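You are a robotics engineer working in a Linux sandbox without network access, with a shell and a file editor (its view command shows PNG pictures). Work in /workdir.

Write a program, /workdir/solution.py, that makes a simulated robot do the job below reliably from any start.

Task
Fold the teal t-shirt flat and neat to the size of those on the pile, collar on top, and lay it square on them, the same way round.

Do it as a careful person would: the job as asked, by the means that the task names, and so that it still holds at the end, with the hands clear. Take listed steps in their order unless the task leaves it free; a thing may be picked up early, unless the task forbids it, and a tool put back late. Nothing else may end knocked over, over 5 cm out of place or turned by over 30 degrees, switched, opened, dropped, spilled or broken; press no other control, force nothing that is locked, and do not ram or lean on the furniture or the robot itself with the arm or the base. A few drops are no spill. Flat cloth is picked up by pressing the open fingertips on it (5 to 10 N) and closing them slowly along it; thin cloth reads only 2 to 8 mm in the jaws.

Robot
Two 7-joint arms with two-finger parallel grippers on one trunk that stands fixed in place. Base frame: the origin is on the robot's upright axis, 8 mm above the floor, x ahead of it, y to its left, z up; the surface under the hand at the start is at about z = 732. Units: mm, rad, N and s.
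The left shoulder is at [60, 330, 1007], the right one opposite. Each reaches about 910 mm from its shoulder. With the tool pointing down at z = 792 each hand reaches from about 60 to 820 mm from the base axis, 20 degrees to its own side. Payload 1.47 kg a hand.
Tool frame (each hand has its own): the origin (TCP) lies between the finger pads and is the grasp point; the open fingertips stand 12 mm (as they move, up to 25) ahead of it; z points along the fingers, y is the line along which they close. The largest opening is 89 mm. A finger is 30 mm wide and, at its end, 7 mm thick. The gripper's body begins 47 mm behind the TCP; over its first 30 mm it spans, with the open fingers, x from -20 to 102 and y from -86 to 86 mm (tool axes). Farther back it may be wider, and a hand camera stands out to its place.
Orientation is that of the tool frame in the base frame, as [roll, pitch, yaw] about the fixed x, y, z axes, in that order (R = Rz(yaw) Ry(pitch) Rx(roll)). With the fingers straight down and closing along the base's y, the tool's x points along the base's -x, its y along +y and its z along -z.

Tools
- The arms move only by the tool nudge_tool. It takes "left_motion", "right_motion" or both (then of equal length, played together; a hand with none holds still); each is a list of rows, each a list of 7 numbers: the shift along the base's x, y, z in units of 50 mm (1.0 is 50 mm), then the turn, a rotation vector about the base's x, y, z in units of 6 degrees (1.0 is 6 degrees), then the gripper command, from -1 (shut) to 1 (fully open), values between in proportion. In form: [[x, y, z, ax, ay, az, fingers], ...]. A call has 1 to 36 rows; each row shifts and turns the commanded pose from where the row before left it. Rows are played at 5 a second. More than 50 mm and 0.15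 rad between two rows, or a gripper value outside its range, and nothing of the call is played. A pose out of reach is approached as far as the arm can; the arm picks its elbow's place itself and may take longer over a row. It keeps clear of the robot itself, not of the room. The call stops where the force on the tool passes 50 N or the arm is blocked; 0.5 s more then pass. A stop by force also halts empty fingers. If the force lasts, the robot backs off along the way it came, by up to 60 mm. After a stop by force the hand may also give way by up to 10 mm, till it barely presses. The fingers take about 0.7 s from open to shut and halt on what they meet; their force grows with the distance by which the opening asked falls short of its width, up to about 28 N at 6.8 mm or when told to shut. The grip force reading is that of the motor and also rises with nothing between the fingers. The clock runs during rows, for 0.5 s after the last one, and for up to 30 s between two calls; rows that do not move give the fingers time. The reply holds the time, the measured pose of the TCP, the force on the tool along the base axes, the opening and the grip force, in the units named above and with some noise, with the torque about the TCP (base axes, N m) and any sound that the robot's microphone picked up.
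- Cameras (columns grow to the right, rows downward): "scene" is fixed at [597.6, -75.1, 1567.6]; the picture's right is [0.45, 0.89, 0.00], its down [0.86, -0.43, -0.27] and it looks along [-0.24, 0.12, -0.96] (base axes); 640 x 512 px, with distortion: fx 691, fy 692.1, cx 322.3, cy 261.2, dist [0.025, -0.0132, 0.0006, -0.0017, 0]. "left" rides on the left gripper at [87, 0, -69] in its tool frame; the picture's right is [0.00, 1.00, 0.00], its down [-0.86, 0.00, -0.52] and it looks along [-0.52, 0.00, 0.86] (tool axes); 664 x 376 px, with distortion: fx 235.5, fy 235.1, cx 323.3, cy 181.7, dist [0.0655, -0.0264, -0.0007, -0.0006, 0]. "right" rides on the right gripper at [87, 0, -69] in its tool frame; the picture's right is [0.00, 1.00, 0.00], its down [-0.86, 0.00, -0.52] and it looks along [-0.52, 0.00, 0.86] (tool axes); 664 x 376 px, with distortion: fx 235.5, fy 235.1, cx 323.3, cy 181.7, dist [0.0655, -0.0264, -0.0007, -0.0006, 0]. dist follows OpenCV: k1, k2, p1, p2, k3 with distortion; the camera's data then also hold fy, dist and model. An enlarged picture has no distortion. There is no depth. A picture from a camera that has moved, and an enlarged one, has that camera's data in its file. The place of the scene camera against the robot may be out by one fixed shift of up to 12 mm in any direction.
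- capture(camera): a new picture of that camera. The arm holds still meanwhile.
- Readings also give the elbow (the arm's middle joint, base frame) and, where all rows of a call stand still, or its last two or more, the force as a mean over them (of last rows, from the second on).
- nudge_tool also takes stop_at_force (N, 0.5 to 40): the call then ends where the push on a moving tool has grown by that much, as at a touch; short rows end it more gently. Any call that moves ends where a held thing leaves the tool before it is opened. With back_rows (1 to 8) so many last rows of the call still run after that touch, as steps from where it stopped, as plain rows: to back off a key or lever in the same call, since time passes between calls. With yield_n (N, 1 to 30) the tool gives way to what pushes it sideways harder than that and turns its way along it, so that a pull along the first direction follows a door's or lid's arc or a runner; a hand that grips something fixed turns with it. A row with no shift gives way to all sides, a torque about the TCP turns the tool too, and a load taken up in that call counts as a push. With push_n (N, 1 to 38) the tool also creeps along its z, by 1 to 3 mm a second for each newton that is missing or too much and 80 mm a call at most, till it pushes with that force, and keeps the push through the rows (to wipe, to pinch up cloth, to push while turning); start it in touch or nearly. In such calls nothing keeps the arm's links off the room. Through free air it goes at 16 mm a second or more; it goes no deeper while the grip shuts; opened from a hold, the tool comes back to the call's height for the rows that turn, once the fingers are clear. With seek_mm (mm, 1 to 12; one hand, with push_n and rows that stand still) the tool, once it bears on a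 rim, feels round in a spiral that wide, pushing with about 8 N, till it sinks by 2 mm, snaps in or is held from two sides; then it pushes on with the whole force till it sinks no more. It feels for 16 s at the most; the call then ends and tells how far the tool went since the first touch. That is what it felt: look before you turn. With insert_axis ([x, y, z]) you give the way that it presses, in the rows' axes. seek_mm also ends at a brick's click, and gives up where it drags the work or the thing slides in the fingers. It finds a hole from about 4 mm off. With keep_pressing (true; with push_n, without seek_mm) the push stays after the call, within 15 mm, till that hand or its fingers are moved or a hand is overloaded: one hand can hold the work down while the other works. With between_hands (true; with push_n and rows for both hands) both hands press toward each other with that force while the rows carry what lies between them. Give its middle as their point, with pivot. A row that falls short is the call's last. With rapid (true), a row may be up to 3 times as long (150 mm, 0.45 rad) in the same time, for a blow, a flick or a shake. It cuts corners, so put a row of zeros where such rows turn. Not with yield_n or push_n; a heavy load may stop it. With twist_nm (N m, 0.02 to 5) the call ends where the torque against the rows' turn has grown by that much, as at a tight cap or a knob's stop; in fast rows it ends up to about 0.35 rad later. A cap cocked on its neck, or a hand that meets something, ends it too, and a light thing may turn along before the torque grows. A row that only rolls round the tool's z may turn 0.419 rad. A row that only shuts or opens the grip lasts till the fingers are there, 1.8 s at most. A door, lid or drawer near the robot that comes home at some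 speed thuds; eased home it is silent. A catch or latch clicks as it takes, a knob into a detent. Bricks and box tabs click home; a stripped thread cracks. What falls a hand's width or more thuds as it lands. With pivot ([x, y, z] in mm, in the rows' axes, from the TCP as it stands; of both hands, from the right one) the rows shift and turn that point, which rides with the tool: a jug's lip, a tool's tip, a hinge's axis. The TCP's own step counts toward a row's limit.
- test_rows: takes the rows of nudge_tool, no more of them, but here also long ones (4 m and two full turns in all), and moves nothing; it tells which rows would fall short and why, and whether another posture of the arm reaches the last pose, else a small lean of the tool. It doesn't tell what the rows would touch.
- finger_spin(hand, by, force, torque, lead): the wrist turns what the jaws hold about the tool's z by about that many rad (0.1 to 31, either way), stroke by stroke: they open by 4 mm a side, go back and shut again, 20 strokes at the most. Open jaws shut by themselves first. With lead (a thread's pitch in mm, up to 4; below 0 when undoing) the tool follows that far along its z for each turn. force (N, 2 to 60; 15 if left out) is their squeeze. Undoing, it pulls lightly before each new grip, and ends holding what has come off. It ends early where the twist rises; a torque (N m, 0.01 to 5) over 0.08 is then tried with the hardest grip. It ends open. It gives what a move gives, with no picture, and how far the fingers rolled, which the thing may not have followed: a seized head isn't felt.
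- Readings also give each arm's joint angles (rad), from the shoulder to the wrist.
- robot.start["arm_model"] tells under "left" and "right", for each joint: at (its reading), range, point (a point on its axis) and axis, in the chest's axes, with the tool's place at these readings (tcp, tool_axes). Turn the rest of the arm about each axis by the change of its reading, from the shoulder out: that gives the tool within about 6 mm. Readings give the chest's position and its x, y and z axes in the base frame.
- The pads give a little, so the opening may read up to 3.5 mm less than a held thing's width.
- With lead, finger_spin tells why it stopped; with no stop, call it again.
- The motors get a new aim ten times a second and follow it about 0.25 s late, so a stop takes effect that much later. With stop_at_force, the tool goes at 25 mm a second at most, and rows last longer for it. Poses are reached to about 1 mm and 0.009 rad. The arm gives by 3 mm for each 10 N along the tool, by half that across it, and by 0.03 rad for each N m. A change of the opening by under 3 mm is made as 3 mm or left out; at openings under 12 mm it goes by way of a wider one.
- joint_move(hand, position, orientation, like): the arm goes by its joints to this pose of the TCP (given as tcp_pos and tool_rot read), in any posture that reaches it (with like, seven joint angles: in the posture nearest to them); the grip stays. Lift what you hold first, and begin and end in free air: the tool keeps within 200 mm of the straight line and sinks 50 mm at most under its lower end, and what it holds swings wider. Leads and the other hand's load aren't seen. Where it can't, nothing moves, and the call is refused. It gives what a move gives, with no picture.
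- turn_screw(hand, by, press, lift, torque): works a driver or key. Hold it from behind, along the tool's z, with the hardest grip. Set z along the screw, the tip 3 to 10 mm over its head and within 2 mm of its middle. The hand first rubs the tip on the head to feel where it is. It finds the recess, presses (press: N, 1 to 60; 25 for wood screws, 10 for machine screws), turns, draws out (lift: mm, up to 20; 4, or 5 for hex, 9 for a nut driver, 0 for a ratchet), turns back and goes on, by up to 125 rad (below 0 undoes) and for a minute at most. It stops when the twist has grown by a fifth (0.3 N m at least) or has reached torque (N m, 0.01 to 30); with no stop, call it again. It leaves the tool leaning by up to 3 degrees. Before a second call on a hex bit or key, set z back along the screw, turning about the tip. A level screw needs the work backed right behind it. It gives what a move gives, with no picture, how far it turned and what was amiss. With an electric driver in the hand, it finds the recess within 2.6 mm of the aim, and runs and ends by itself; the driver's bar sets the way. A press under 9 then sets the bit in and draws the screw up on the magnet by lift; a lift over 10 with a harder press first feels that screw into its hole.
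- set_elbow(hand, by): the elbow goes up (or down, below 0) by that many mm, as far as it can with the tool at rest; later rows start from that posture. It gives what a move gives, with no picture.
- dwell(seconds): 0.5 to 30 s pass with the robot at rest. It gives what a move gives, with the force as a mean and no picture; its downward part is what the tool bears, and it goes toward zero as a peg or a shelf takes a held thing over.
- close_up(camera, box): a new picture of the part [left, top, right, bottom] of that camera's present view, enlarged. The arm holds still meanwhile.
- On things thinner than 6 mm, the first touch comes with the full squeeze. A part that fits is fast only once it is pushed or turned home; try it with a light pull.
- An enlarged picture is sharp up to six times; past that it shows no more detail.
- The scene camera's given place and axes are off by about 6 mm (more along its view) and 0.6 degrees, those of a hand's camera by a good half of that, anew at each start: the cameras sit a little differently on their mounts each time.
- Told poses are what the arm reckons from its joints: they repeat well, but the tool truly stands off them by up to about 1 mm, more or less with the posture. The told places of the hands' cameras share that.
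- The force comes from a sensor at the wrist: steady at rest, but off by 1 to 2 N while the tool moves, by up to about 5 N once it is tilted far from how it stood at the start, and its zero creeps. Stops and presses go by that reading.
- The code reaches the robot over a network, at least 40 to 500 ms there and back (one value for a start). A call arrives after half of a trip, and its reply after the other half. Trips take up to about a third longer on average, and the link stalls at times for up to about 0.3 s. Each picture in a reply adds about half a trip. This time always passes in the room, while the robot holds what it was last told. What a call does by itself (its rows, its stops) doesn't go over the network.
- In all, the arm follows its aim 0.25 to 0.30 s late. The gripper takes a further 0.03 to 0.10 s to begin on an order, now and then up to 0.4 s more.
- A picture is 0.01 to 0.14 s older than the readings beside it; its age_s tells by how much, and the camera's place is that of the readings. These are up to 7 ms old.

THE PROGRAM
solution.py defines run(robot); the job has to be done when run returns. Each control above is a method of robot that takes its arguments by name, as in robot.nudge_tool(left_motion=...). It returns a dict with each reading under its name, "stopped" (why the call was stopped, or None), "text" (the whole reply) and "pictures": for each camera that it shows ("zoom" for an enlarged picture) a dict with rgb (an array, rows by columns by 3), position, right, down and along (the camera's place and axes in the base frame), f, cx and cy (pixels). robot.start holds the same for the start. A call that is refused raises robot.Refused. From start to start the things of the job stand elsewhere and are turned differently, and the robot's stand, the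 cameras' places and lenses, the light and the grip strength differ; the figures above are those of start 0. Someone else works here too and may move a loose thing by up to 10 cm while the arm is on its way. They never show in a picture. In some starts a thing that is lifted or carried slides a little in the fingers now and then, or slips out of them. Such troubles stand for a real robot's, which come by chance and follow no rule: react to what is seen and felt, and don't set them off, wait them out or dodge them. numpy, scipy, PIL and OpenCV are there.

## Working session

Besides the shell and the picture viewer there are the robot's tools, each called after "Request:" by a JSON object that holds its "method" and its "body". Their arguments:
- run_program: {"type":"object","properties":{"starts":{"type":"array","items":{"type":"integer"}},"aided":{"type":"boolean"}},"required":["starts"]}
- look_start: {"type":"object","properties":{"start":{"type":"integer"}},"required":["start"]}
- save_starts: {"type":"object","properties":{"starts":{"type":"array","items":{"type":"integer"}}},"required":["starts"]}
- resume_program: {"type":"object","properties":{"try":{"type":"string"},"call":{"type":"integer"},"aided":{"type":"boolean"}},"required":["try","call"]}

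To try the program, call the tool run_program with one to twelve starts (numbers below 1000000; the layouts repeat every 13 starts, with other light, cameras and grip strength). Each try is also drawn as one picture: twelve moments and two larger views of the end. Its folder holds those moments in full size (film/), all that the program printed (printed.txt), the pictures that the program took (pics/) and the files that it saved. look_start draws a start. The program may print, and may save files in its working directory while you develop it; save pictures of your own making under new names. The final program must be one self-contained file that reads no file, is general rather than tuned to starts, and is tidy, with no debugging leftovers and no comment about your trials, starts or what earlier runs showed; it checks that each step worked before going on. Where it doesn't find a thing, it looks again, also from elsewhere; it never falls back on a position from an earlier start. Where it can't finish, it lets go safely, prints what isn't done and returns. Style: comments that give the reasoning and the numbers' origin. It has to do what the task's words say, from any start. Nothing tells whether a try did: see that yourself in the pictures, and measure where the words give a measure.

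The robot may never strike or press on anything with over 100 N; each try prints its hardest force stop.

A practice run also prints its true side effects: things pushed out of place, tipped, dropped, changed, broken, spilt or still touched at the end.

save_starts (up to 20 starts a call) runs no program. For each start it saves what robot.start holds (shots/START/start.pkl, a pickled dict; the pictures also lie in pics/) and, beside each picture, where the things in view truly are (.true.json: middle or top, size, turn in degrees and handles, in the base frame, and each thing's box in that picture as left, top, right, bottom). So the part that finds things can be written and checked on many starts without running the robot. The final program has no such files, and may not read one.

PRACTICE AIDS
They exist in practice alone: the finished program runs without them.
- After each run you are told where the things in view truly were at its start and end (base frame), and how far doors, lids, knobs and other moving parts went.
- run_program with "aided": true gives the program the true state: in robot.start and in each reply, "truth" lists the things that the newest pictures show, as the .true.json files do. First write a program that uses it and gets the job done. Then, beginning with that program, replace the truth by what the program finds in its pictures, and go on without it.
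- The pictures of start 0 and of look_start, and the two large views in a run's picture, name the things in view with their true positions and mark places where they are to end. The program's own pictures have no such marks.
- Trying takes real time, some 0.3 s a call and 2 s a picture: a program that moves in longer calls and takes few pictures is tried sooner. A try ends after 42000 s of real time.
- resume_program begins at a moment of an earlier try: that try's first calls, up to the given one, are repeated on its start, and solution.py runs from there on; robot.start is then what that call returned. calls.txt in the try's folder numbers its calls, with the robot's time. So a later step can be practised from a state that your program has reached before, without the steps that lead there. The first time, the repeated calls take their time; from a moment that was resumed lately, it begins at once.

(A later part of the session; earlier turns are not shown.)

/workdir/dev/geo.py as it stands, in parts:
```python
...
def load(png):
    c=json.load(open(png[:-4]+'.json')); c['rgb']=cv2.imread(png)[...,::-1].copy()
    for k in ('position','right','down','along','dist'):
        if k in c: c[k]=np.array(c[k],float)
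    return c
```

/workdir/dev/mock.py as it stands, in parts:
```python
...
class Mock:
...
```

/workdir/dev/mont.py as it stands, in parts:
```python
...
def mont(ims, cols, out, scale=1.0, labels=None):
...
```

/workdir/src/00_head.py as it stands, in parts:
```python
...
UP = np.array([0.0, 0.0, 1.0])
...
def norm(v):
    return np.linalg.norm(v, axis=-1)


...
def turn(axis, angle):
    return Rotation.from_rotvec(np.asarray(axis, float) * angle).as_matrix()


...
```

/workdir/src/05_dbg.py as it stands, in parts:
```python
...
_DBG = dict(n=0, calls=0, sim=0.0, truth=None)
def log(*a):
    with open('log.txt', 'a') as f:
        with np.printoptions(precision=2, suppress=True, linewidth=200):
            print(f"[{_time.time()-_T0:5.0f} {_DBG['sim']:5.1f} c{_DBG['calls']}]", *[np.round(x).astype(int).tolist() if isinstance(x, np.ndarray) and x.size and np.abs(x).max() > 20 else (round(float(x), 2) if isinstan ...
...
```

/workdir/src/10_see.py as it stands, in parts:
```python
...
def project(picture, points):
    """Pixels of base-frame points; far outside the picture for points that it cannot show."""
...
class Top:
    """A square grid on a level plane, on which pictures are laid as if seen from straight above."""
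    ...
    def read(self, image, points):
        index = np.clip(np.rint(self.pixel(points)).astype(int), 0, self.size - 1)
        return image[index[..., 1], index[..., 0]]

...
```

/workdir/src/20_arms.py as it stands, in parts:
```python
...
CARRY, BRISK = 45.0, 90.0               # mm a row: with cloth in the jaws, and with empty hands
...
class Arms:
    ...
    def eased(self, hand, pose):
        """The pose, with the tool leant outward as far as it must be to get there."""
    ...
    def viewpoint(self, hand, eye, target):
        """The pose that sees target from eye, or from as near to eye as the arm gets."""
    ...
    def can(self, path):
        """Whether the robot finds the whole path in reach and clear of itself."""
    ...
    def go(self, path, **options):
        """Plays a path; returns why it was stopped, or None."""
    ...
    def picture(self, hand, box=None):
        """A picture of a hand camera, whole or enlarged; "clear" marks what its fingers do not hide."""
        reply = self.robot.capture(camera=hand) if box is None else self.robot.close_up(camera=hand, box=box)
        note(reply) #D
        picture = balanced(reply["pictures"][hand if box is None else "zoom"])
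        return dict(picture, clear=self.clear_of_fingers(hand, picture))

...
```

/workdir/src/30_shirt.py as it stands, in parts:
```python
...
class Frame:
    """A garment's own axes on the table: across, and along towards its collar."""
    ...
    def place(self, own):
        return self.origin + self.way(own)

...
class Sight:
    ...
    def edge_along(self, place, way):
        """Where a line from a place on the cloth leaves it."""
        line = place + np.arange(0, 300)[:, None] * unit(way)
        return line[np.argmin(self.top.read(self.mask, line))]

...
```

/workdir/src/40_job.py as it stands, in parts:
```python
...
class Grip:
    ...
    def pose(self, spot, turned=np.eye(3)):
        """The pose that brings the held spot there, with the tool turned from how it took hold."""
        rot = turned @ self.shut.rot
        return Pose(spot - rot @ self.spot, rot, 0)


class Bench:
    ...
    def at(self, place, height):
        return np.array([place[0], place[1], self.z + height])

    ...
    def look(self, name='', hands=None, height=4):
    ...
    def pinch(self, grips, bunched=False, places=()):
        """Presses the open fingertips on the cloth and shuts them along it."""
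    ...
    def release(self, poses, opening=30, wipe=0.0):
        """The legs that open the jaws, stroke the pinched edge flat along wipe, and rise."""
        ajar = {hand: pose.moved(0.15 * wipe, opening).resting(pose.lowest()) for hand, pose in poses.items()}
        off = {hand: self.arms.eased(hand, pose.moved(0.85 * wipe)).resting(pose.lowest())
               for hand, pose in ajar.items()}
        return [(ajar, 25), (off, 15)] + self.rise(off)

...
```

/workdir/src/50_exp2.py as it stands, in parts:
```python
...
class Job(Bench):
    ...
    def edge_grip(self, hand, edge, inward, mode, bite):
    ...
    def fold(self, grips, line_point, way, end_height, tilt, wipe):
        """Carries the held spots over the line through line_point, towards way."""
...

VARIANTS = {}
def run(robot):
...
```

View /workdir/view/o1.png

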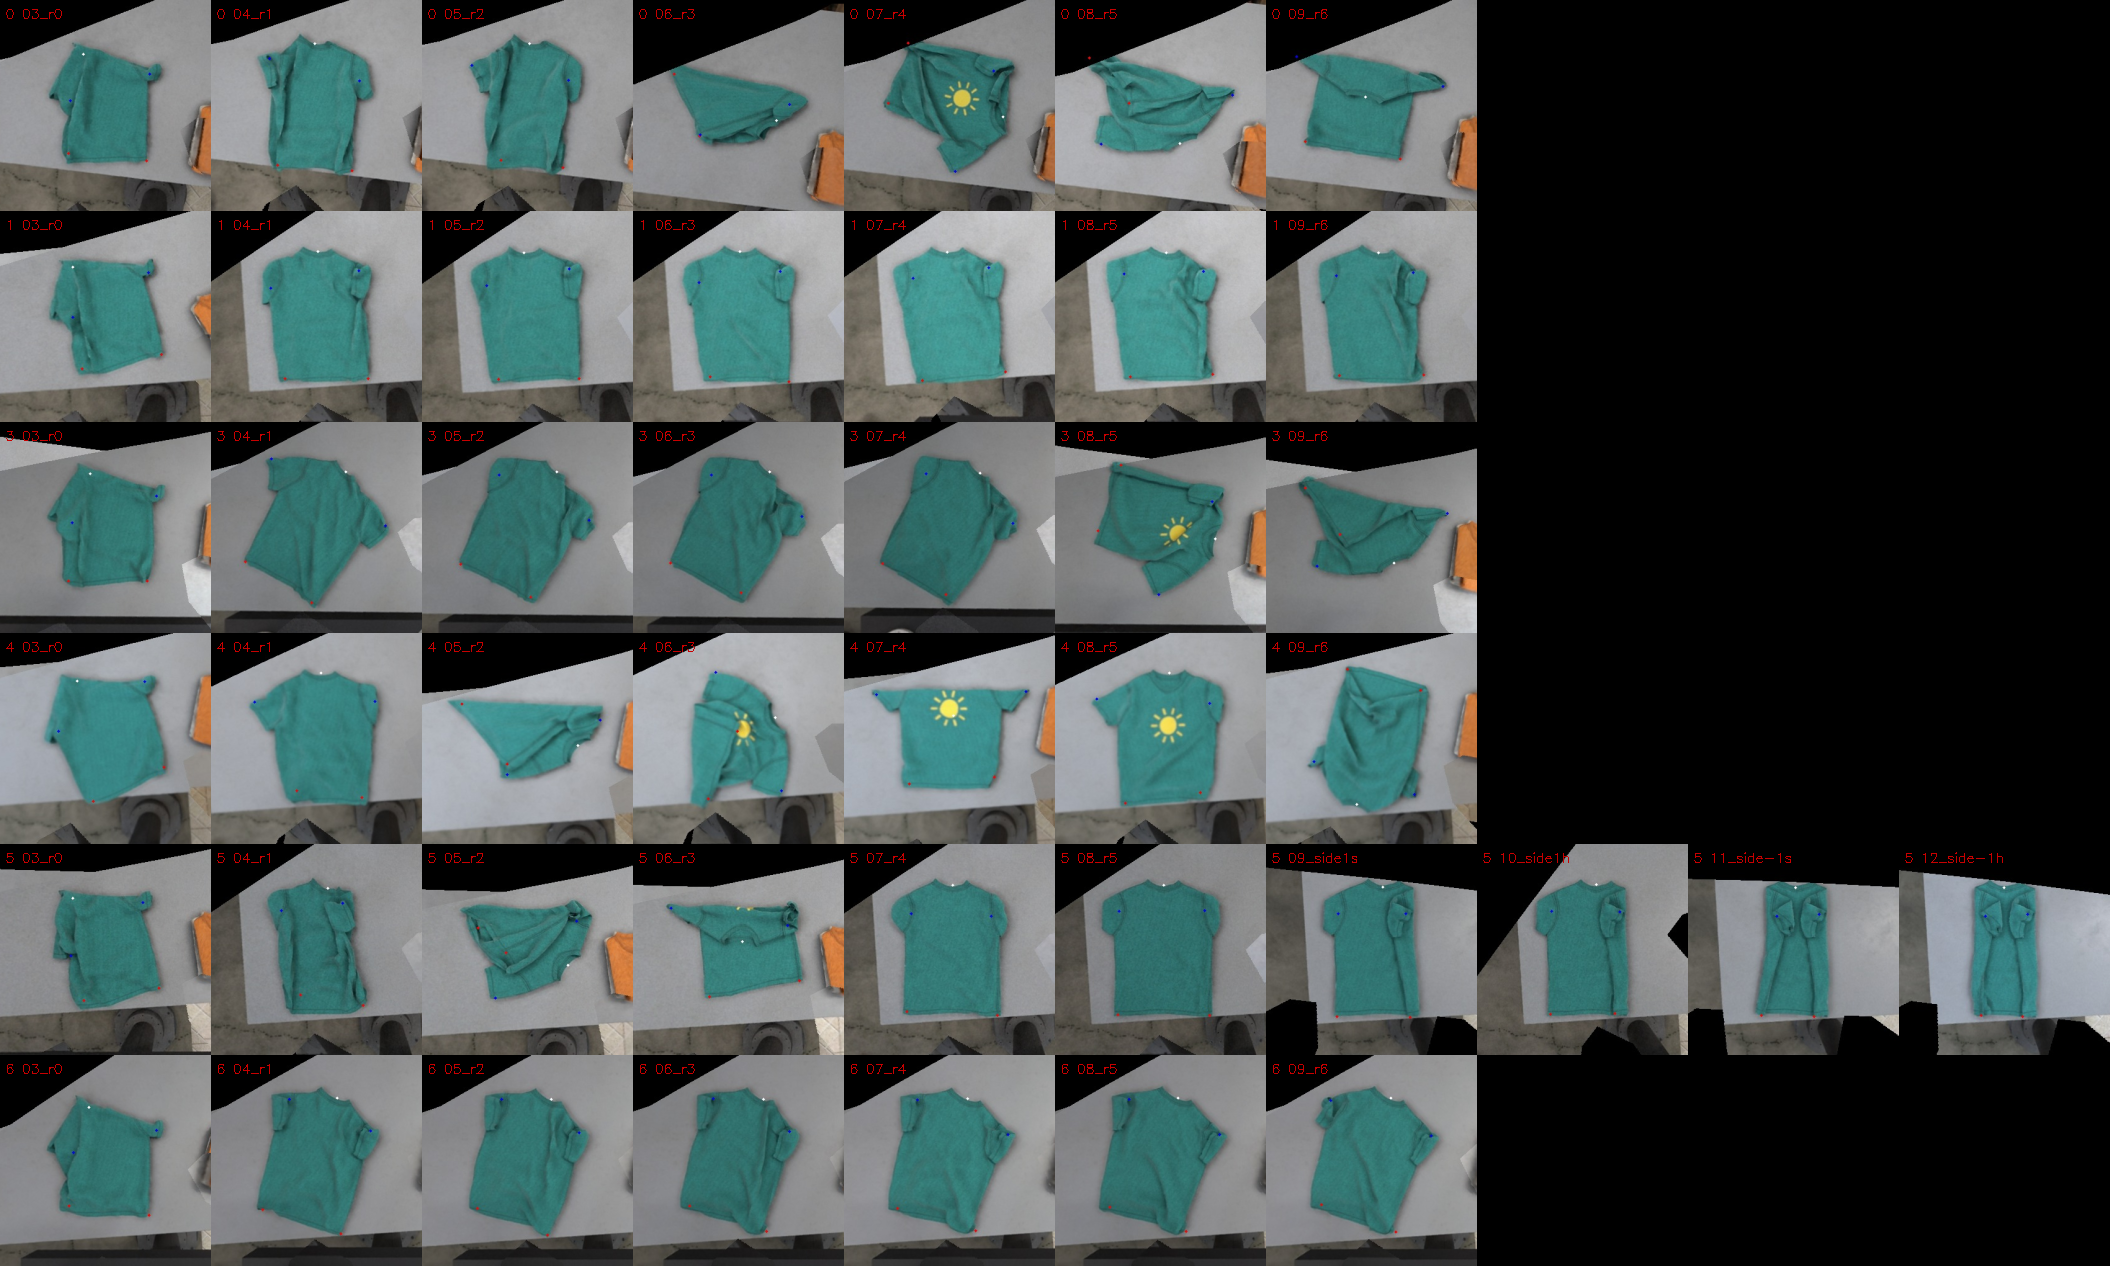

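View /workdir/view/o.png

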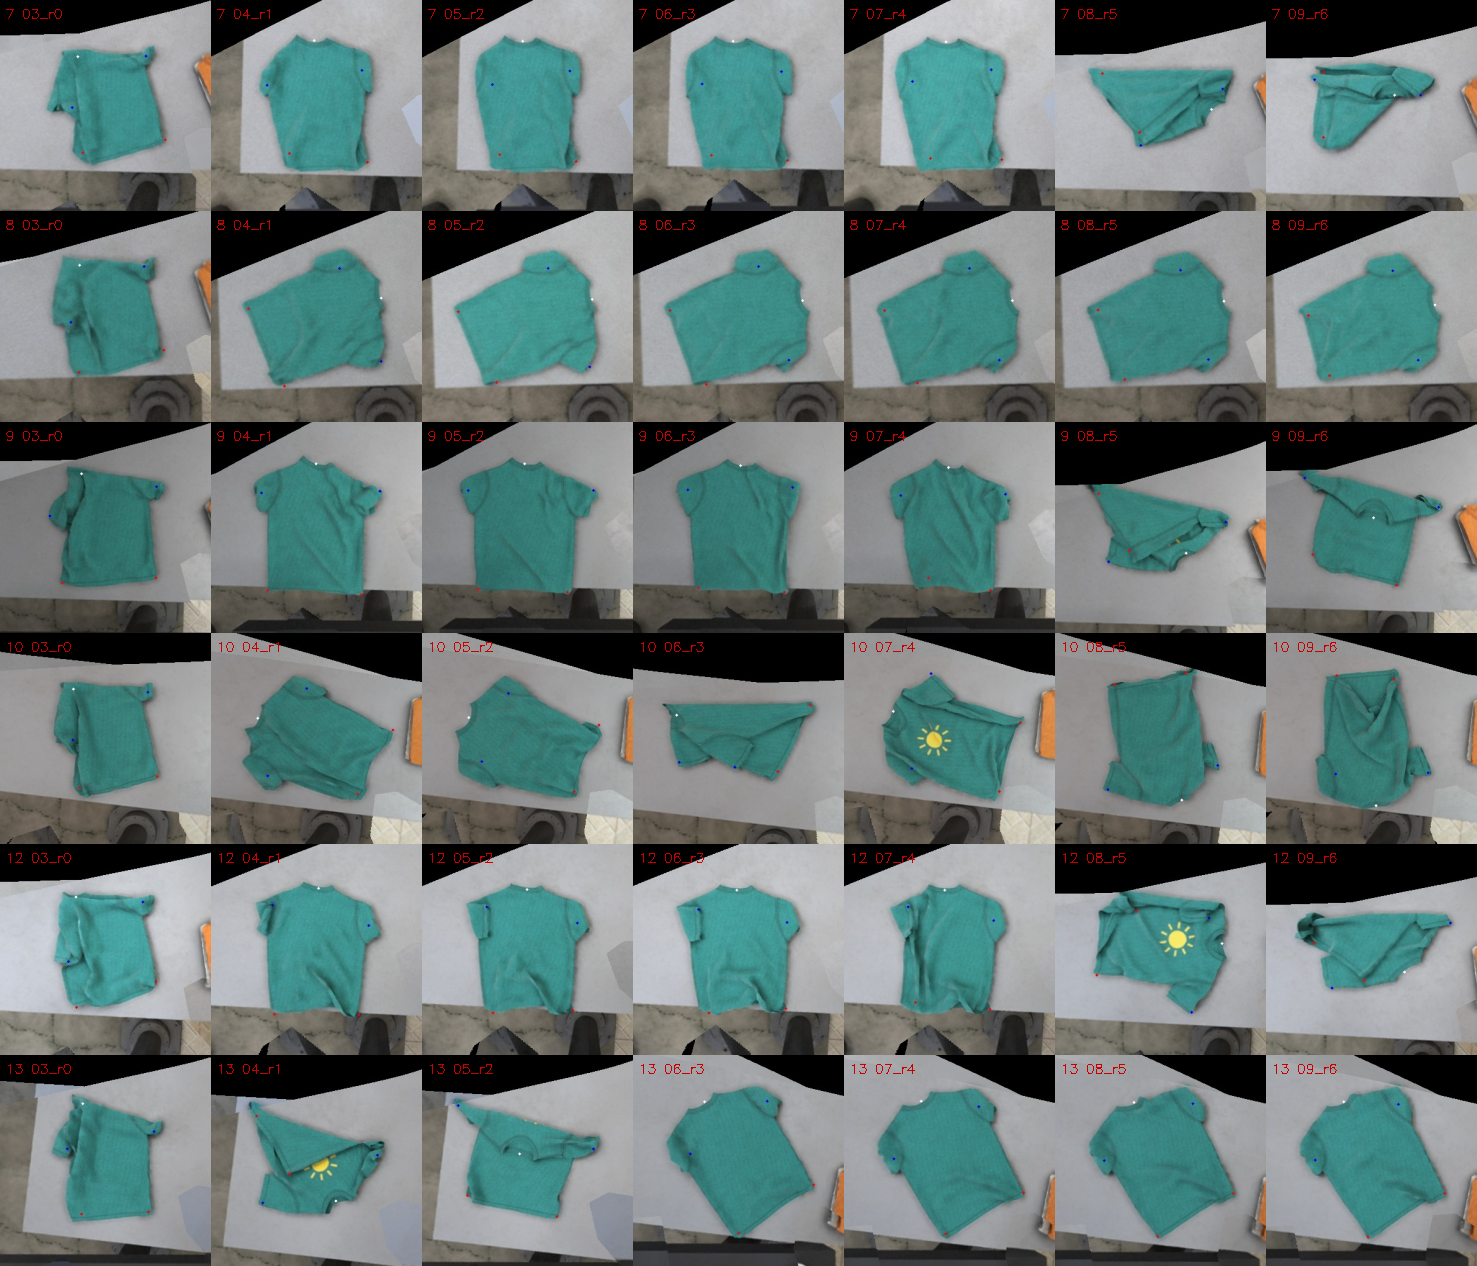

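```bash
cd /workdir && cat dev/mont.py; python3 - <<'E'
import sys,glob; sys.path.insert(0,'dev')
from mont import *
fs=sorted(glob.glob('runs/006_start5/z*.jpg'))[4:]+['runs/006_start1/z05_r2.jpg','runs/006_start13/z06_r3.jpg']
mont([cv2.imread(f) for f in fs],3,'view/o.png',1.0,[f[-14:] for f in fs])
E
tail -60 runs/006_start5/log.txt | cut -c1-260
```

```text
import cv2, numpy as np, sys
def mont(ims, cols, out, scale=1.0, labels=None):
    ims=[cv2.imread(i) if isinstance(i,str) else i for i in ims]
    ims=[cv2.resize(i,None,fx=scale,fy=scale,interpolation=cv2.INTER_AREA) for i in ims]
    h=max(i.shape[0] for i in ims); w=max(i.shape[1] for i in ims)
    rows=(len(ims)+cols-1)//cols
    M=np.zeros((rows*h,cols*w,3),np.uint8)
    for k,i in enumerate(ims):
        if i.ndim==2: i=cv2.cvtColor(i,cv2.COLOR_GRAY2BGR)
        r,c=divmod(k,cols); M[r*h:r*h+i.shape[0],c*w:c*w+i.shape[1]]=i
        if labels: cv2.putText(M,str(labels[k]),(c*w+5,r*h+18),0,0.45,(0,0,200),1)
    cv2.imwrite(out,M)
[ 1311 120.7 c60] hem ['across', 'across'] False
[ 1331 125.1 c62]   l 16 [352, 411, 733] w 2.1 F [-4.1  0.1 13.6] q [-1.2 -0.1  0.9  2.8  0.2  0.3  1.2]
[ 1331 125.1 c62]   r 16 [342, 141, 734] w 2.1 F [-2.2 -0.2  8.6] q [ 1.1  0.6 -0.1  1.9  0.   0.7 -0.6]
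[ 1331 125.1 c62] lay 14.27 [335, 275] 90.0 [1. 0.] 270.1
[ 1367 128.7 c64]   l 14 [792, 404, 1186] w 1.6 F [-0.3  0.2  0. ] q [-0.6  0.6  0.9  0.9 -0.6  1.2  1.7]
[ 1367 128.7 c64]   r 14 [789, 141, 1186] w 2.1 F [1.9 0.5 2.1] q [ 0.6  0.7 -0.1  1.   0.2  0.2 -1.1]
[ 1423 136.2 c65]   l 29 [465, 418, 1146] w 88.4 F [-0.7  0.   0.3] q [-0.7 -0.4  0.1  2.   0.5  1.4 -0.2]
[ 1423 136.2 c65]   r 29 [474, 81, 1126] w 88.9 F [ 1.1 -0.2  0.8] q [ 0.9 -0.1 -0.2  1.9  0.3  0.7 -0.1]
[ 1425 136.2 c67] look r5 133728.0 0.0 True
[ 1425 136.2 c67] truth r5 {'centre': [556.0, 273.0, 735.0], 'corners': [[327.0, 118.0, 733.0], [706.0, 107.0, 742.0], [701.0, 455.0, 740.0], [328.0, 431.0, 740.0]], 'top_z': 753.0, 'own_corners': [[325.0, 126.0, 739.0], [328.0, 422.0, 733.0], [661.0, 418.0, 7
[ 1426 136.2 c68] miss 7.67
[ 1460 141.2 c70]   l 16 [610, 109, 735] w 2.3 F [-1.2 -1.7  7.2] q [-0.1  0.8  0.5  1.7 -0.5  0.8  0.7]
[ 1460 141.2 c70]   r 16 [419, -332, 1131] w 88.9 F [-0.6  0.2  0.6] q [ 0.5 -0.7 -0.3  2.2 -0.3  1.4  0.2]
[ 1460 141.2 c70] fold {'left': ('across', 69, 0.0, 0.6)}
[ 1490 143.5 c72]   l 7 [609, 251, 745] w 2.3 F [-0.6  0.3 -0.1] q [-0.8  0.9  0.9  1.9 -0.1  0.7 -0.1]
[ 1490 143.5 c72] held [True]
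[ 1501 146.1 c73]   l 8 [490, 282, 1135] w 88.9 F [-0.1  0.2  0.2] q [-2.2  0.5  2.5  2.  -0.4  1.3  0.3]
[ 1502 146.1 c74] look side1s 114056.0 0.0 False
[ 1502 146.1 c74] truth side1s {'centre': [556.0, 292.0, 737.0], 'corners': [[328.0, 430.0, 741.0], [337.0, 159.0, 739.0], [736.0, 181.0, 742.0], [692.0, 464.0, 738.0]], 'top_z': 768.0, 'own_corners': [[327.0, 187.0, 736.0], [328.0, 422.0, 733.0], [661.0, 418.
[ 1524 150.4 c77]   r 17 [365, 170, 735] w 0.0 F [-0.7 -2.7  9.6] q [ 0.9  0.7  0.2  1.7 -0.2  0.7  1.1]
[ 1524 150.4 c77]   l 17 [421, 654, 1131] w 88.9 F [-0.3  0.2  0. ] q [-2.5  0.5  2.1  1.8 -0.6  1.4  0.4]
[ 1524 150.4 c77] fold {'right': ('across', 10, 0.0, 0.36)}
[ 1543 152.3 c79]   r 6 [364, 190, 743] w 0.0 F [-0.8  0.4  0.2] q [ 1.1  1.   0.1  1.1 -0.2  1.4  1.2]
[ 1543 152.3 c79] held [False]
[ 1556 155.6 c80]   r 9 [482, 222, 1117] w 88.9 F [ 0.4 -0.4  0.6] q [ 0.7  0.4  0.3  1.1 -0.2  1.1  0.1]
[ 1557 155.6 c81] look side1h 111016.0 0.0 True
[ 1557 155.6 c81] truth side1h {'centre': [556.0, 293.0, 737.0], 'corners': [[328.0, 176.0, 741.0], [736.0, 181.0, 742.0], [692.0, 464.0, 738.0], [328.0, 431.0, 740.0]], 'top_z': 768.0, 'own_corners': [[331.0, 214.0, 737.0], [329.0, 422.0, 733.0], [661.0, 418.
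[ 1591 160.8 c84]   l 17 [603, 453, 734] w 2.3 F [-0.1  1.7  6.6] q [-1.   0.9  0.9  1.8 -0.9  0.9  0.3]
[ 1591 160.8 c84]   r 17 [419, -332, 1131] w 88.9 F [-0.6  0.3  0.8] q [ 0.3 -0.7 -0.2  2.2 -0.1  1.3  0.1]
[ 1591 160.8 c84] fold {'left': ('across', 82, 0.0, 0.6)}
[ 1628 163.4 c86]   l 10 [600, 289, 744] w 2.3 F [-0.1  0.6  0. ] q [-0.3  0.8  0.8  1.7 -1.1  1.4  1. ]
[ 1628 163.4 c86] held [True]
[ 1638 166.3 c87]   l 8 [485, 312, 1136] w 88.9 F [-0.4  0.7  0.1] q [-0.7 -0.5  0.5  2.   0.4  1.3 -0.3]
[ 1639 166.3 c88] look side-1s 88104.0 0.0 False
[ 1639 166.3 c88] truth side-1s {'centre': [556.0, 275.0, 738.0], 'corners': [[328.0, 177.0, 741.0], [736.0, 181.0, 742.0], [741.0, 371.0, 740.0], [337.0, 401.0, 738.0]], 'top_z': 768.0, 'own_corners': [[331.0, 214.0, 737.0], [335.0, 384.0, 745.0], [655.0, 334
[ 1662 170.0 c91]   l 14 [370, 390, 735] w 2.3 F [-0.9  3.1 10.9] q [-0.9 -0.   0.7  2.8  0.   0.4 -0.2]
[ 1662 170.0 c91]   r 14 [419, -332, 1131] w 88.9 F [-0.1  0.4  0.7] q [ 0.3 -0.7 -0.2  2.2 -0.1  1.3  0.1]
[ 1662 170.0 c91] fold {'left': ('across', 17, 0.0, 0.6)}
[ 1684 171.9 c93]   l 6 [367, 354, 745] w 2.1 F [0.  0.7 0.1] q [-0.9  0.2  1.1  2.6 -1.   0.9  1.1]
[ 1684 171.9 c93] held [True]
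[ 1694 174.2 c94]   l 8 [486, 282, 1136] w 88.9 F [-0.6  0.3  0.2] q [-0.4 -0.4  0.3  2.   0.2  1.3 -0.2]
[ 1695 174.2 c95] look side-1h 86504.0 0.0 False
[ 1695 174.2 c95] truth side-1h {'centre': [555.0, 274.0, 738.0], 'corners': [[328.0, 177.0, 740.0], [736.0, 181.0, 742.0], [741.0, 371.0, 740.0], [336.0, 371.0, 743.0]], 'top_z': 768.0, 'own_corners': [[330.0, 214.0, 737.0], [335.0, 349.0, 747.0], [655.0, 335
[ 1712 178.9 c98]   r 19 [362, 276, 734] w 3.1 F [-1.4  0.2  4.8] q [ 0.9  1.   0.3  1.2 -0.3  1.  -0.3]
[ 1712 178.9 c98]   l 19 [421, 626, 1131] w 88.9 F [-0.2  0.1  0.1] q [-0.7 -0.3  0.   1.9  0.   1.2 -0. ]
[ 1712 178.9 c98] fold {'right': ('across', 170, 0.0, 0.0)}
[ 1713 178.9 c99] test right hand would fall short: row 6 (row 6: the arm is stretched; short by 3.0 mm and 0.087 rad; another posture of the arm reaches the last pose)
[ 1756 183.8 c100]   r 20 [703, 274, 829] w 2.9 F [ 2.4 -0.2  2.7] q [ 0.8  1.7 -0.5  0.5  0.2 -0.5 -0.5] SHORT [-0.67 -1.27  9.47] 0.08
[ 1756 183.8 c100]    ! right hand out of reach, approached as far as the arm can: row 20 (row 20: the arm is stretched; short by 3.0 mm and 0.087 rad) / the right wrist leant on something, up to 25 N / stops so far: 1 / stopped in row 20 (right hand): the arm
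[ 1756 183.8 c100] Traceback (most recent call last):
  File "solution.py", line 987, in run
    job.fold(grips, frame.place((0, 203)), way, 18, V['tilt'], V['wipe'])
    ~~~~~~~~^^^^^^^^^^^^^^^^^^^^^^^^^^^^^^^^^^^^^^^^^^^^^^^^^^^^^^^^^^^^^
  File "solution.py", line 918, in fold
    self.go(path)
    ~~~~~~~^^^^^^
  File "solution.py", line 609, in go
    raise Setback(stopped)
<run_path>.Setback: stopped in row 20 (right hand): the arm was blocked (hand on something outside); the commanded pose is now the measured one
```

View /workdir/view/o.png

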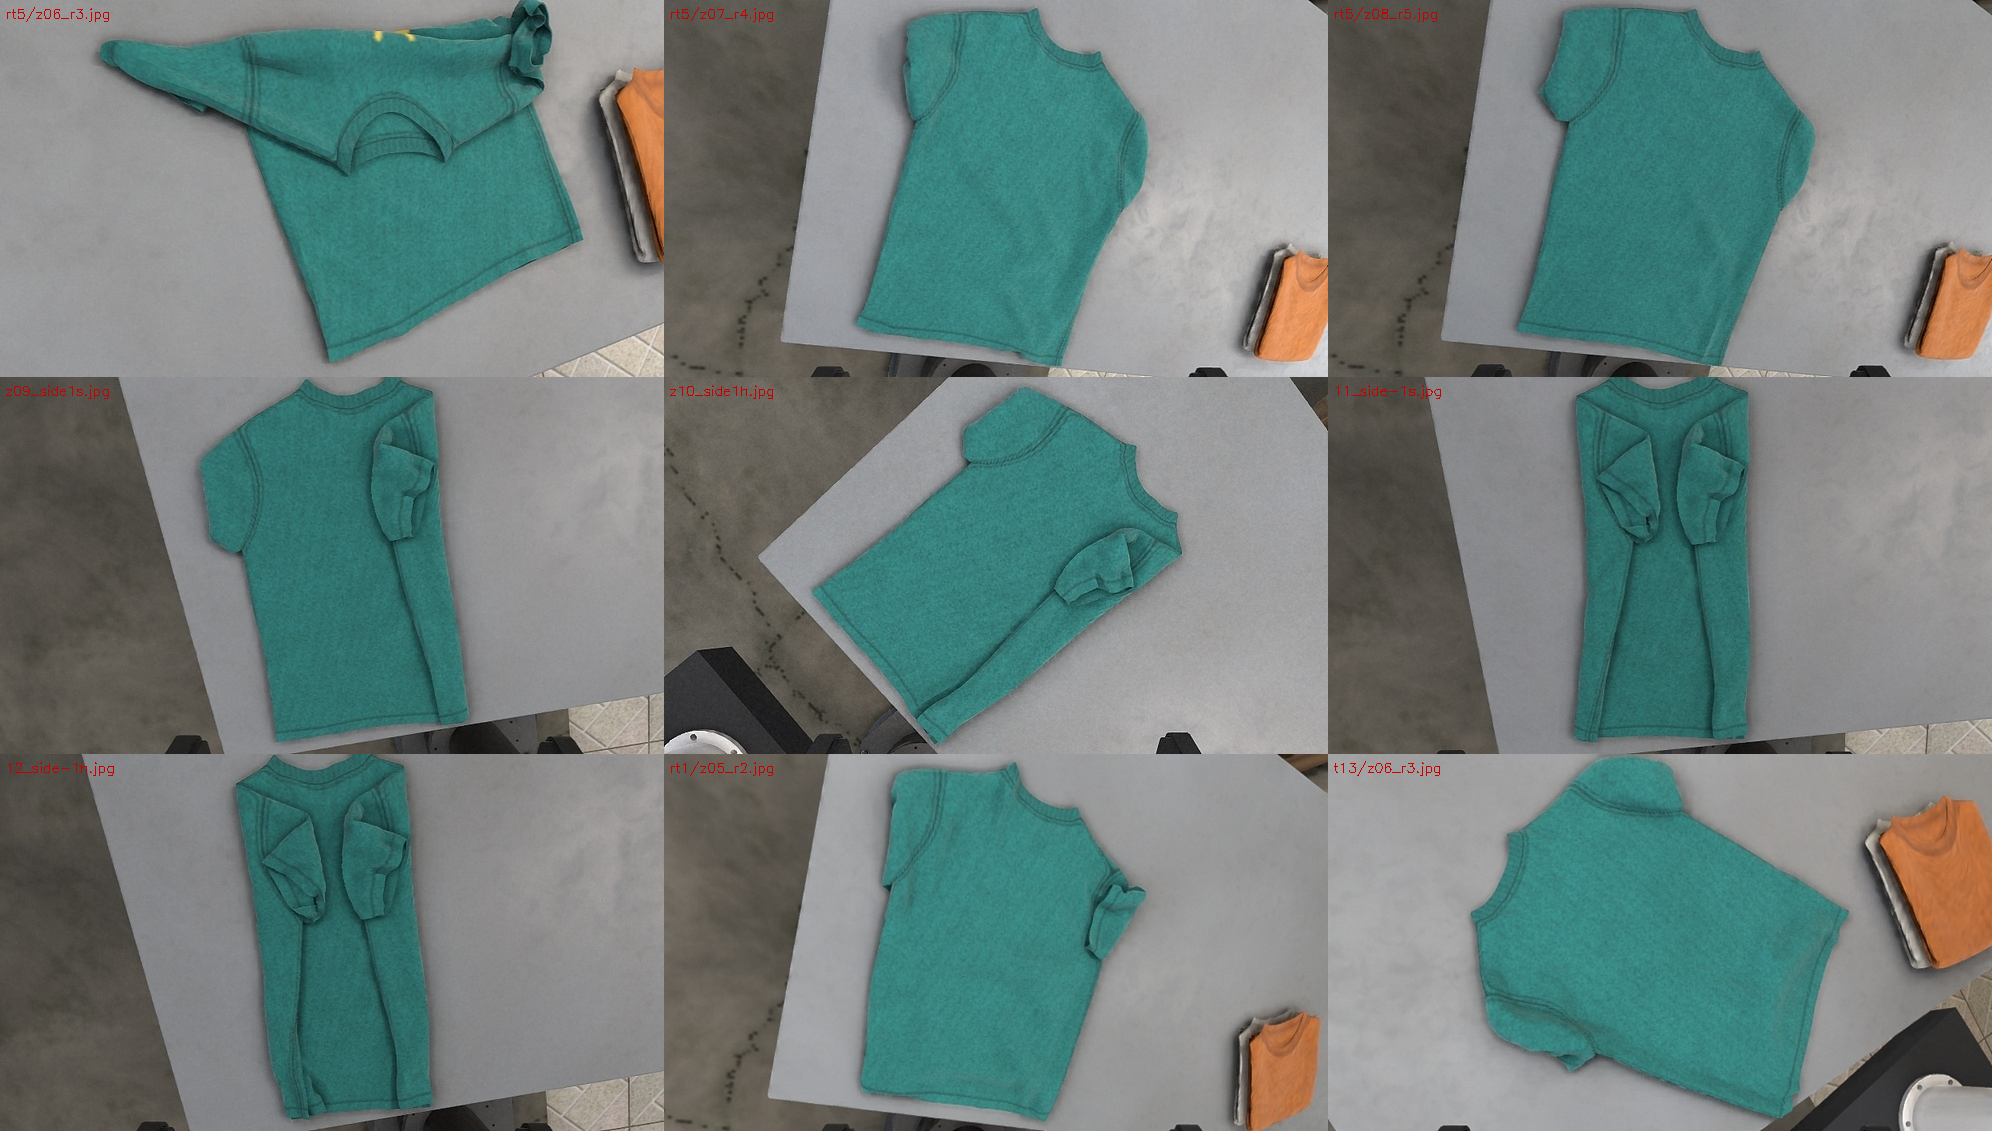

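View /workdir/runs/006_start5/film.png

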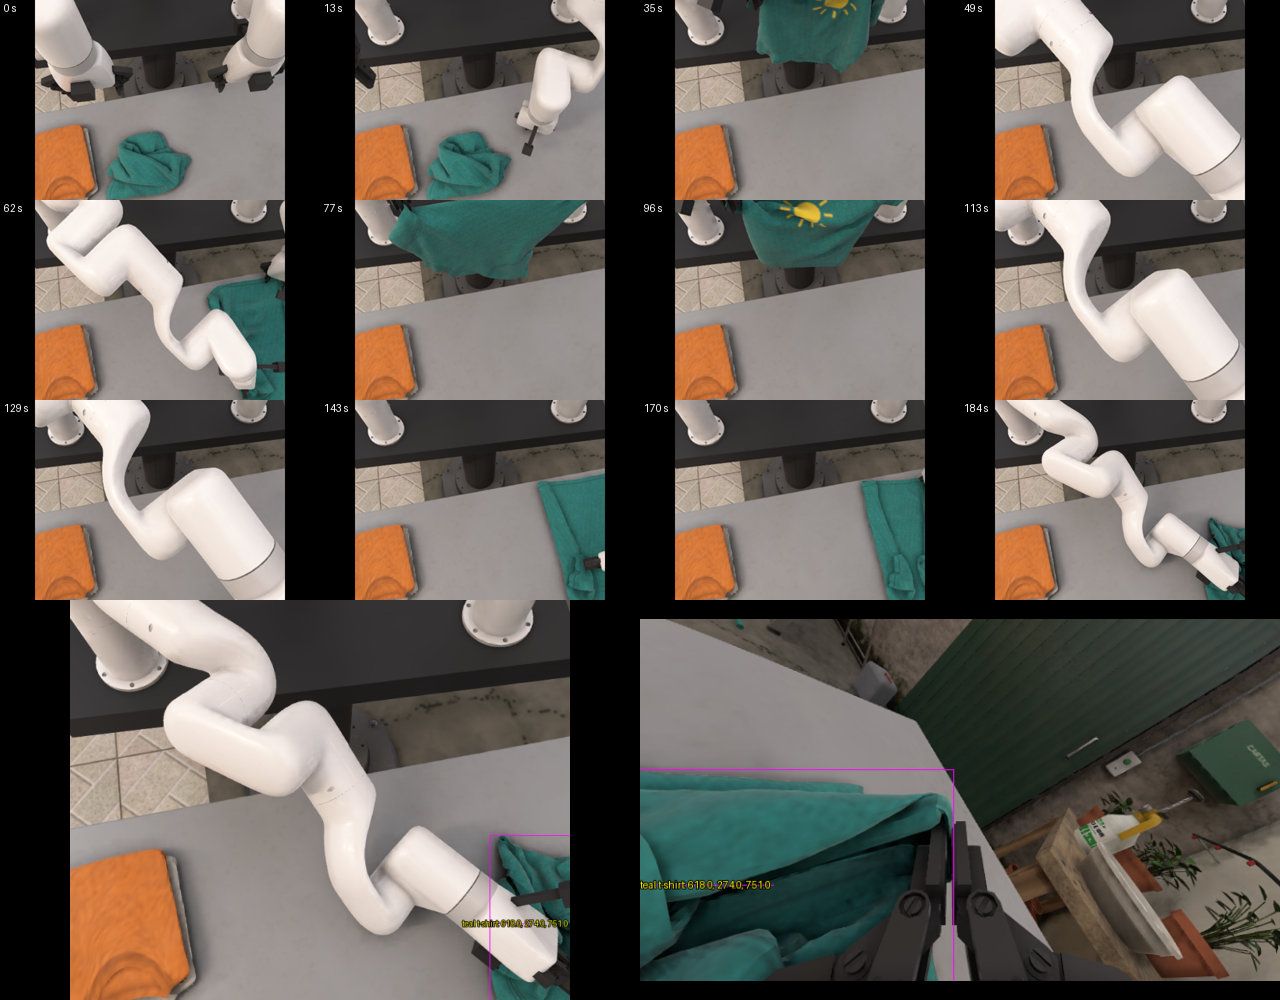

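```bash
cd /workdir && sed -n 88,100p runs/006_start5/calls.txt | cut -c1-150; grep -E " table " runs/006_start5/log.txt | cut -c1-100; grep "truth side-1h" runs/006_start5/log.txt; python3 - <<'E'
import pickle,numpy as np
s=pickle.load(open('shots/5/start.pkl','rb'))
print(s['arm_model'])
E
```

```text
88 166.3 s capture
89 166.5 s close_up
90 166.6 s test_rows
91 170.0 s nudge_tool
92 170.1 s test_rows
93 171.9 s nudge_tool
94 174.2 s nudge_tool
95 174.3 s capture
96 174.4 s close_up
97 174.5 s test_rows
98 178.9 s nudge_tool
99 179.0 s test_rows
100 183.8 s nudge_tool
[    9  12.6 c6] table 716.39 731.34
[   11  15.4 c7] truth table {'centre': [573.0, -106.0, 757.0], 'corners': [[495.0, -169.0, 762.0], 
[ 1695 174.2 c95] truth side-1h {'centre': [555.0, 274.0, 738.0], 'corners': [[328.0, 177.0, 740.0], [736.0, 181.0, 742.0], [741.0, 371.0, 740.0], [336.0, 371.0, 743.0]], 'top_z': 768.0, 'own_corners': [[330.0, 214.0, 737.0], [335.0, 349.0, 747.0], [655.0, 335.0, 747.0], [660.0, 199.0, 753.0]], 'lies_open': 0.56, 'neck': [747.0, 275.0, 733.0]}
{'left': {'at': [0.83339, -0.19757, -0.35989, 2.15723, -0.07505, 1.17059, -2.63213], 'range': [[-3.05433, 3.05433], [-2.02458, 2.05949], [-3.05433, 3.05433], [-0.05236, 3.15905], [-3.05433, 3.05433], [-1.65806, 3.10669], [-3.05433, 3.05433]], 'point': [[60.0, 330.0, 0.0], [60.0, 330.0, 0.0], [21.3, 372.6, 287.3], [67.4, 349.3, 296.9], [371.9, 185.9, 234.7], [371.9, 185.9, 234.7], [438.3, 148.9, 137.7]], 'axis': [[0.0, 0.0, -1.0], [0.7403, 0.6723, 0.0], [0.1319, -0.1453, -0.9806], [0.4607, 0.8849, -0.0691], [-0.8041, 0.4491, 0.3896], [0.4876, 0.8731, 0.0], [0.0, 0.0, 1.0]], 'slides': [False, False, False, False, False, False, False], 'tcp': [438.3, 148.9, -12.1], 'tool_axes': [[-1.0, -0.0001, 0.0], [-0.0001, 1.0, 0.0], [0.0, 0.0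, -1.0]]}, 'right': {'at': [1.15384, -0.33632, -0.65048, 2.11883, -0.20822, 1.29905, -2.55342], 'range': [[-3.05433, 3.05433], [-2.02458, 2.05949], [-3.05433, 3.05433], [-0.05236, 3.15905], [-3.05433, 3.05433], [-1.65806, 3.10669], [-3.05433, 3.05433]], 'point': [[60.0, -330.0, 0.0], [60.0, -330.0, 0.0], [20.8, -418.4, 276.6], [65.9, -395.2, 290.4], [366.3, -214.4, 271.7], [366.3, -214.4, 271.7], [429.6, -172.2, 174.8]], 'axis': [[0.0, 0.0, 1.0], [-0.9143, 0.405, 0.0], [-0.1337, -0.3018, 0.944], [-0.4961, 0.8449, 0.1999], [0.8019, 0.5342, -0.2677], [-0.5542, 0.8324, 0.0007], [0.0003, 0.001, -1.0]], 'slides': [False, False, False, False, False, False, False], 'tcp': [429.6, -172.0, 25.0], 'tool_axes': [[-1.0, 0.0006, -0.0003], [0.0006, 1.0, 0.001], [0.0003, 0.001, -1.0]]}}
```

```bash
cd /workdir && cat > src/60_x.py <<'E'
import pickle
def snap(job, hand, name, target=None, half=170):
    box = None
    if target is not None:
        p = job.arms.picture(hand)
        c = project(p, np.array([target]))[0]; r = half * p['f'] / norm(target - p['position'])
        box = [int(v) for v in (max(c[0]-1.5*r,0), max(c[1]-r,0), min(c[0]+1.5*r,663), min(c[1]+r,375))]
    p = job.arms.picture(hand, box)
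    _DBG['n'] += 1
    cv2.imwrite(f"z{_DBG['n']:02d}_{name}.jpg", p['rgb'][..., ::-1])
    log('truth', name, {k: v for k, v in (_DBG['truth'] or {}).items() if k not in ('name', 'box')})

def resumed(robot, z, where):
    job = Job(robot); job.z = z; job.where = np.array(where, float)
    job.plan = Top(job.where, 900, 5.0); job.on_table = job.off_pile = np.full((job.plan.size,)*2, 500.0)
    return job

def run(robot):
    log(list(robot.start))
    job = resumed(robot, 731.3, (545, 275)); arms = job.arms
    try:
        X = np.array([1.0, 0])
        g = job.edge_grip('left', np.array([329.0, 275]), X, 'across', 22)
        job.fold({'left': g}, np.array([530.0, 275]), X, 30, 0.3, 30)
        job.where = np.array([650.0, 275])
        sight = job.look('half', ('left',), 8)
        edge = sight.edge_along(np.array([640.0, 275]), -X)
        log('edge', edge)
        g = job.edge_grip('right', edge, X, 'across', 30)
        job.pinch({'right': g}, bunched=True)
        pile = Frame((534, -350), np.radians(7)); top = 43
        def held(place, h, a): return {'right': g.pose(job.at(place, h), turn(UP, a))}
        job.go([(held(g.place + 20 * X, 60, 0), 35), (held(g.place + (70, -40), 170, 0), 45), (held(g.place + (70, -120), 260, -0.3), 45)])
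        a = pile.angle - np.pi
        view = arms.viewpoint('left', job.at((330, 330), 330), job.at((600, 50), 150))
        job.go([(dict(held((600, 50), 265, -0.9), left=view), 60)])
        snap(job, 'left', 'hang', job.at((600, 50), 150))
        job.go([(held((600, 0), 265, -1.9), 60)])
        snap(job, 'left', 'hang2', job.at((600, 0), 150))
        path = [(held(pile.place((-150, 150)), 280, -2.5), 60), (held(pile.place((0, 150)), 265, a), 60)]
        path += [(held(pile.place((0, v)), top + h, a), 35) for v, h in ((130, 195), (60, 170), (-20, 100), (-80, 35), (-92, 12))]
        arms.can(path)
        job.go(path)
        job.where = pile.origin
        job.go(job.release(path[-1][0], 30, np.append(-30 * pile.along, 0)))
        job.look('placed', ('right',), 55)
        job.go([({'right': arms.viewpoint('right', job.at(pile.place((-250, -100)), 260), job.at(pile.origin, 50))}, BRISK)])
        snap(job, 'right', 'side', job.at(pile.origin, 50), 130)
    except Exception as e:
        import traceback; log(traceback.format_exc()); print(repr(e))
E
cat dev/build.sh; python3 - <<'E'
s=open('/workdir/src/50_exp2.py').read()
open('/workdir/src/50_job2.py','w').write(s[:s.index('VARIANTS = {}')])
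E
dev/build.sh 00_head.py 05_dbg.py 10_see.py 20_arms.py 30_shirt.py 40_job.py 50_job2.py 60_x.py
cat > dev/t_x.py <<'E'
import sys; sys.path.insert(0,'/workdir/dev'); from mock import *
m=Mock(5); m.shirt=[np.array([(533,180),(760,180),(760,370),(533,370)])]
S.run(m)
E
cd /tmp/m; rm -f log.txt; python3 /workdir/dev/t_x.py; cut -c1-150 log.txt
```

```text
#!/bin/bash
cd /workdir; cat "${@/#/src/}" > solution.py; python3 -m py_compile solution.py && wc -l solution.py
979 solution.py
Setback('the shirt is not in view')
[    0   0.0 c0] ['stopped', 'text', 'time', 'left_tcp_pos', 'left_tool_rot', 'left_contact_force', 'left_wrist_torque', 'left_gripper_width', 'left_f
[    0   4.8 c2]   l 24 [351, 275, 730] w 3 F [0. 0. 0.] q [ 0.8 -0.2 -0.4  2.2 -0.1  1.2 -2.6]
[    0   4.8 c2]   r 24 [420, -330, 1131] w 89.0 F [0. 0. 0.] q [ 1.2 -0.3 -0.7  2.1 -0.2  1.3 -2.6]
[    0   4.8 c2]    ! 
[    0   4.8 c2] fold {'left': ('across', 179, 0.0, 0.06)}
[    0   8.0 c4]   l 16 [709, 275, 761] w 3 F [0. 0. 0.] q [ 0.8 -0.2 -0.4  2.2 -0.1  1.2 -2.6]
[    0   8.0 c4]    ! 
[    0   8.0 c4] held [True]
[    0  10.4 c5]   l 12 [491, 281, 1135] w 89.0 F [0. 0. 0.] q [ 0.8 -0.2 -0.4  2.2 -0.1  1.2 -2.6]
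[    0  10.4 c5]    ! 
[    0  10.8 c6]   l 2 [596, 280, 1135] w 89.0 F [0. 0. 0.] q [ 0.8 -0.2 -0.4  2.2 -0.1  1.2 -2.6]
[    0  10.8 c6]    ! 
[    0  10.8 c7] look half 43380.0 0.0 True
[    0  10.8 c7] truth half {'centre': [573.0, -106.0, 757.0], 'corners': [[495.0, -169.0, 762.0], [650.0, -216.0, 739.0], [630.0, -6.0, 739.0], [472.
[    0  10.8 c8] edge [533, 275]
[    0  13.0 c10]   r 11 [543, 286, 757] w 39.0 F [0. 0. 0.] q [ 1.2 -0.3 -0.7  2.1 -0.2  1.3 -2.6]
[    0  13.0 c10]   l 11 [420, 625, 1131] w 89.0 F [0. 0. 0.] q [ 0.8 -0.2 -0.4  2.2 -0.1  1.2 -2.6]
[    0  13.0 c10]    ! 
[    0  14.0 c11]   r 5 [543, 286, 737] w 39.0 F [0. 0. 0.] q [ 1.2 -0.3 -0.7  2.1 -0.2  1.3 -2.6]
[    0  14.0 c11]    ! 
[    0  15.2 c12]   r 6 [563, 286, 736] w 3 F [0. 0. 0.] q [ 1.2 -0.3 -0.7  2.1 -0.2  1.3 -2.6]
[    0  15.2 c12]    ! 
[    0  16.8 c13]   r 8 [636, 165, 997] w 3 F [0. 0. 0.] q [ 1.2 -0.3 -0.7  2.1 -0.2  1.3 -2.6]
[    0  16.8 c13]    ! 
[    0  18.4 c14]   r 8 [608, 57, 1002] w 3 F [0. 0. 0.] q [ 1.2 -0.3 -0.7  2.1 -0.2  1.3 -2.6]
[    0  18.4 c14]   l 8 [364, 239, 979] w 89.0 F [0. 0. 0.] q [ 0.8 -0.2 -0.4  2.2 -0.1  1.2 -2.6]
[    0  18.4 c14]    ! 
[    0  18.4 c16] truth hang {'centre': [573.0, -106.0, 757.0], 'corners': [[495.0, -169.0, 762.0], [650.0, -216.0, 739.0], [630.0, -6.0, 739.0], [472
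[    0  19.4 c17]   r 5 [610, -3, 1002] w 3 F [0. 0. 0.] q [ 1.2 -0.3 -0.7  2.1 -0.2  1.3 -2.6]
[    0  19.4 c17]    ! 
[    0  19.4 c19] truth hang2 {'centre': [573.0, -106.0, 757.0], 'corners': [[495.0, -169.0, 762.0], [650.0, -216.0, 739.0], [630.0, -6.0, 739.0], [47
[    0  23.2 c21]   r 19 [444, -372, 792] w 3 F [0. 0. 0.] q [ 1.2 -0.3 -0.7  2.1 -0.2  1.3 -2.6]
[    0  23.2 c21]    ! 
[    0  25.4 c22]   r 11 [480, -348, 1135] w 89.0 F [0. 0. 0.] q [ 1.2 -0.3 -0.7  2.1 -0.2  1.3 -2.6]
[    0  25.4 c22]    ! 
[    0  25.4 c23] Traceback (most recent call last):
  File "/workdir/solution.py", line 975, in run
    job.look('placed', ('right',), 55)
    ~~~~~~~~^^^^^^^^^^^^^^^^^^^^^^^^^^
  File "/workdir/solution.py", line 699, in look
    sight = Sight(pictures, self.where, self.z + height)
  File "/workdir/solution.py", line 536, in __init__
    raise Setback("the shirt is not in view")
solution.Setback: the shirt is not in view
```

```bash
cd /workdir && python3 - <<'E'
import pickle
s=open('src/60_x.py').read().replace("job.at((330, 330), 330)","job.at((500, 400), 300)")
m=pickle.load(open('shots/5/start.pkl','rb'))['arm_model']
s=s.replace("    job = Job(robot); job.z = z;", "    robot.start.setdefault('arm_model', ARM)\n    job = Job(robot); job.z = z;").replace("import pickle\n","ARM = "+repr(m)+"\n")
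open('src/60_x.py','w').write(s[s.index('def run'):]); open('src/59_xlib.py','w').write(s[:s.index('def run')])
E
dev/build.sh 00_head.py 05_dbg.py 10_see.py 20_arms.py 30_shirt.py 40_job.py 50_job2.py 59_xlib.py 60_x.py
```

```text
980 solution.py
```

Request:
{"method": "resume_program", "body": {"try": "006_start5", "call": 96, "aided": true}}

```text
start 5: the program ran to its end; ended at 210 s after 27 calls; force stops 0; side effects: none; picture: runs/007_start5/film.png
truly, at the start (base frame, mm): teal t-shirt middle [573.0, -106.0, 757.0], its own corners (two of the hem, then the upper outer ends) [[589.0, -116.0, 732.0], [568.0, -53.0, 732.0], [554.0, -13.0, 736.0], [622.0, -192.0, 732.0]], the middle of its top edge [597.0, 6.0, 733.0], 24% lying open; folded orange t-shirt middle [534.0, -350.0, 762.0], turned -83.0 degrees; folded white t-shirt middle [545.0, -343.0, 741.0], turned -85.0 degrees
truly, at the end (base frame, mm): teal t-shirt middle [627.0, -276.0, 766.0], its own corners (two of the hem, then the upper outer ends) [[570.0, -343.0, 790.0], [553.0, -342.0, 789.0], [646.0, -175.0, 748.0], [713.0, -274.0, 751.0]], the middle of its top edge [723.0, -161.0, 733.0], 37% lying open; folded orange t-shirt middle [534.0, -350.0, 762.0], turned -83.0 degrees; folded white t-shirt middle [545.0, -343.0, 741.0], turned -85.0 degrees
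```

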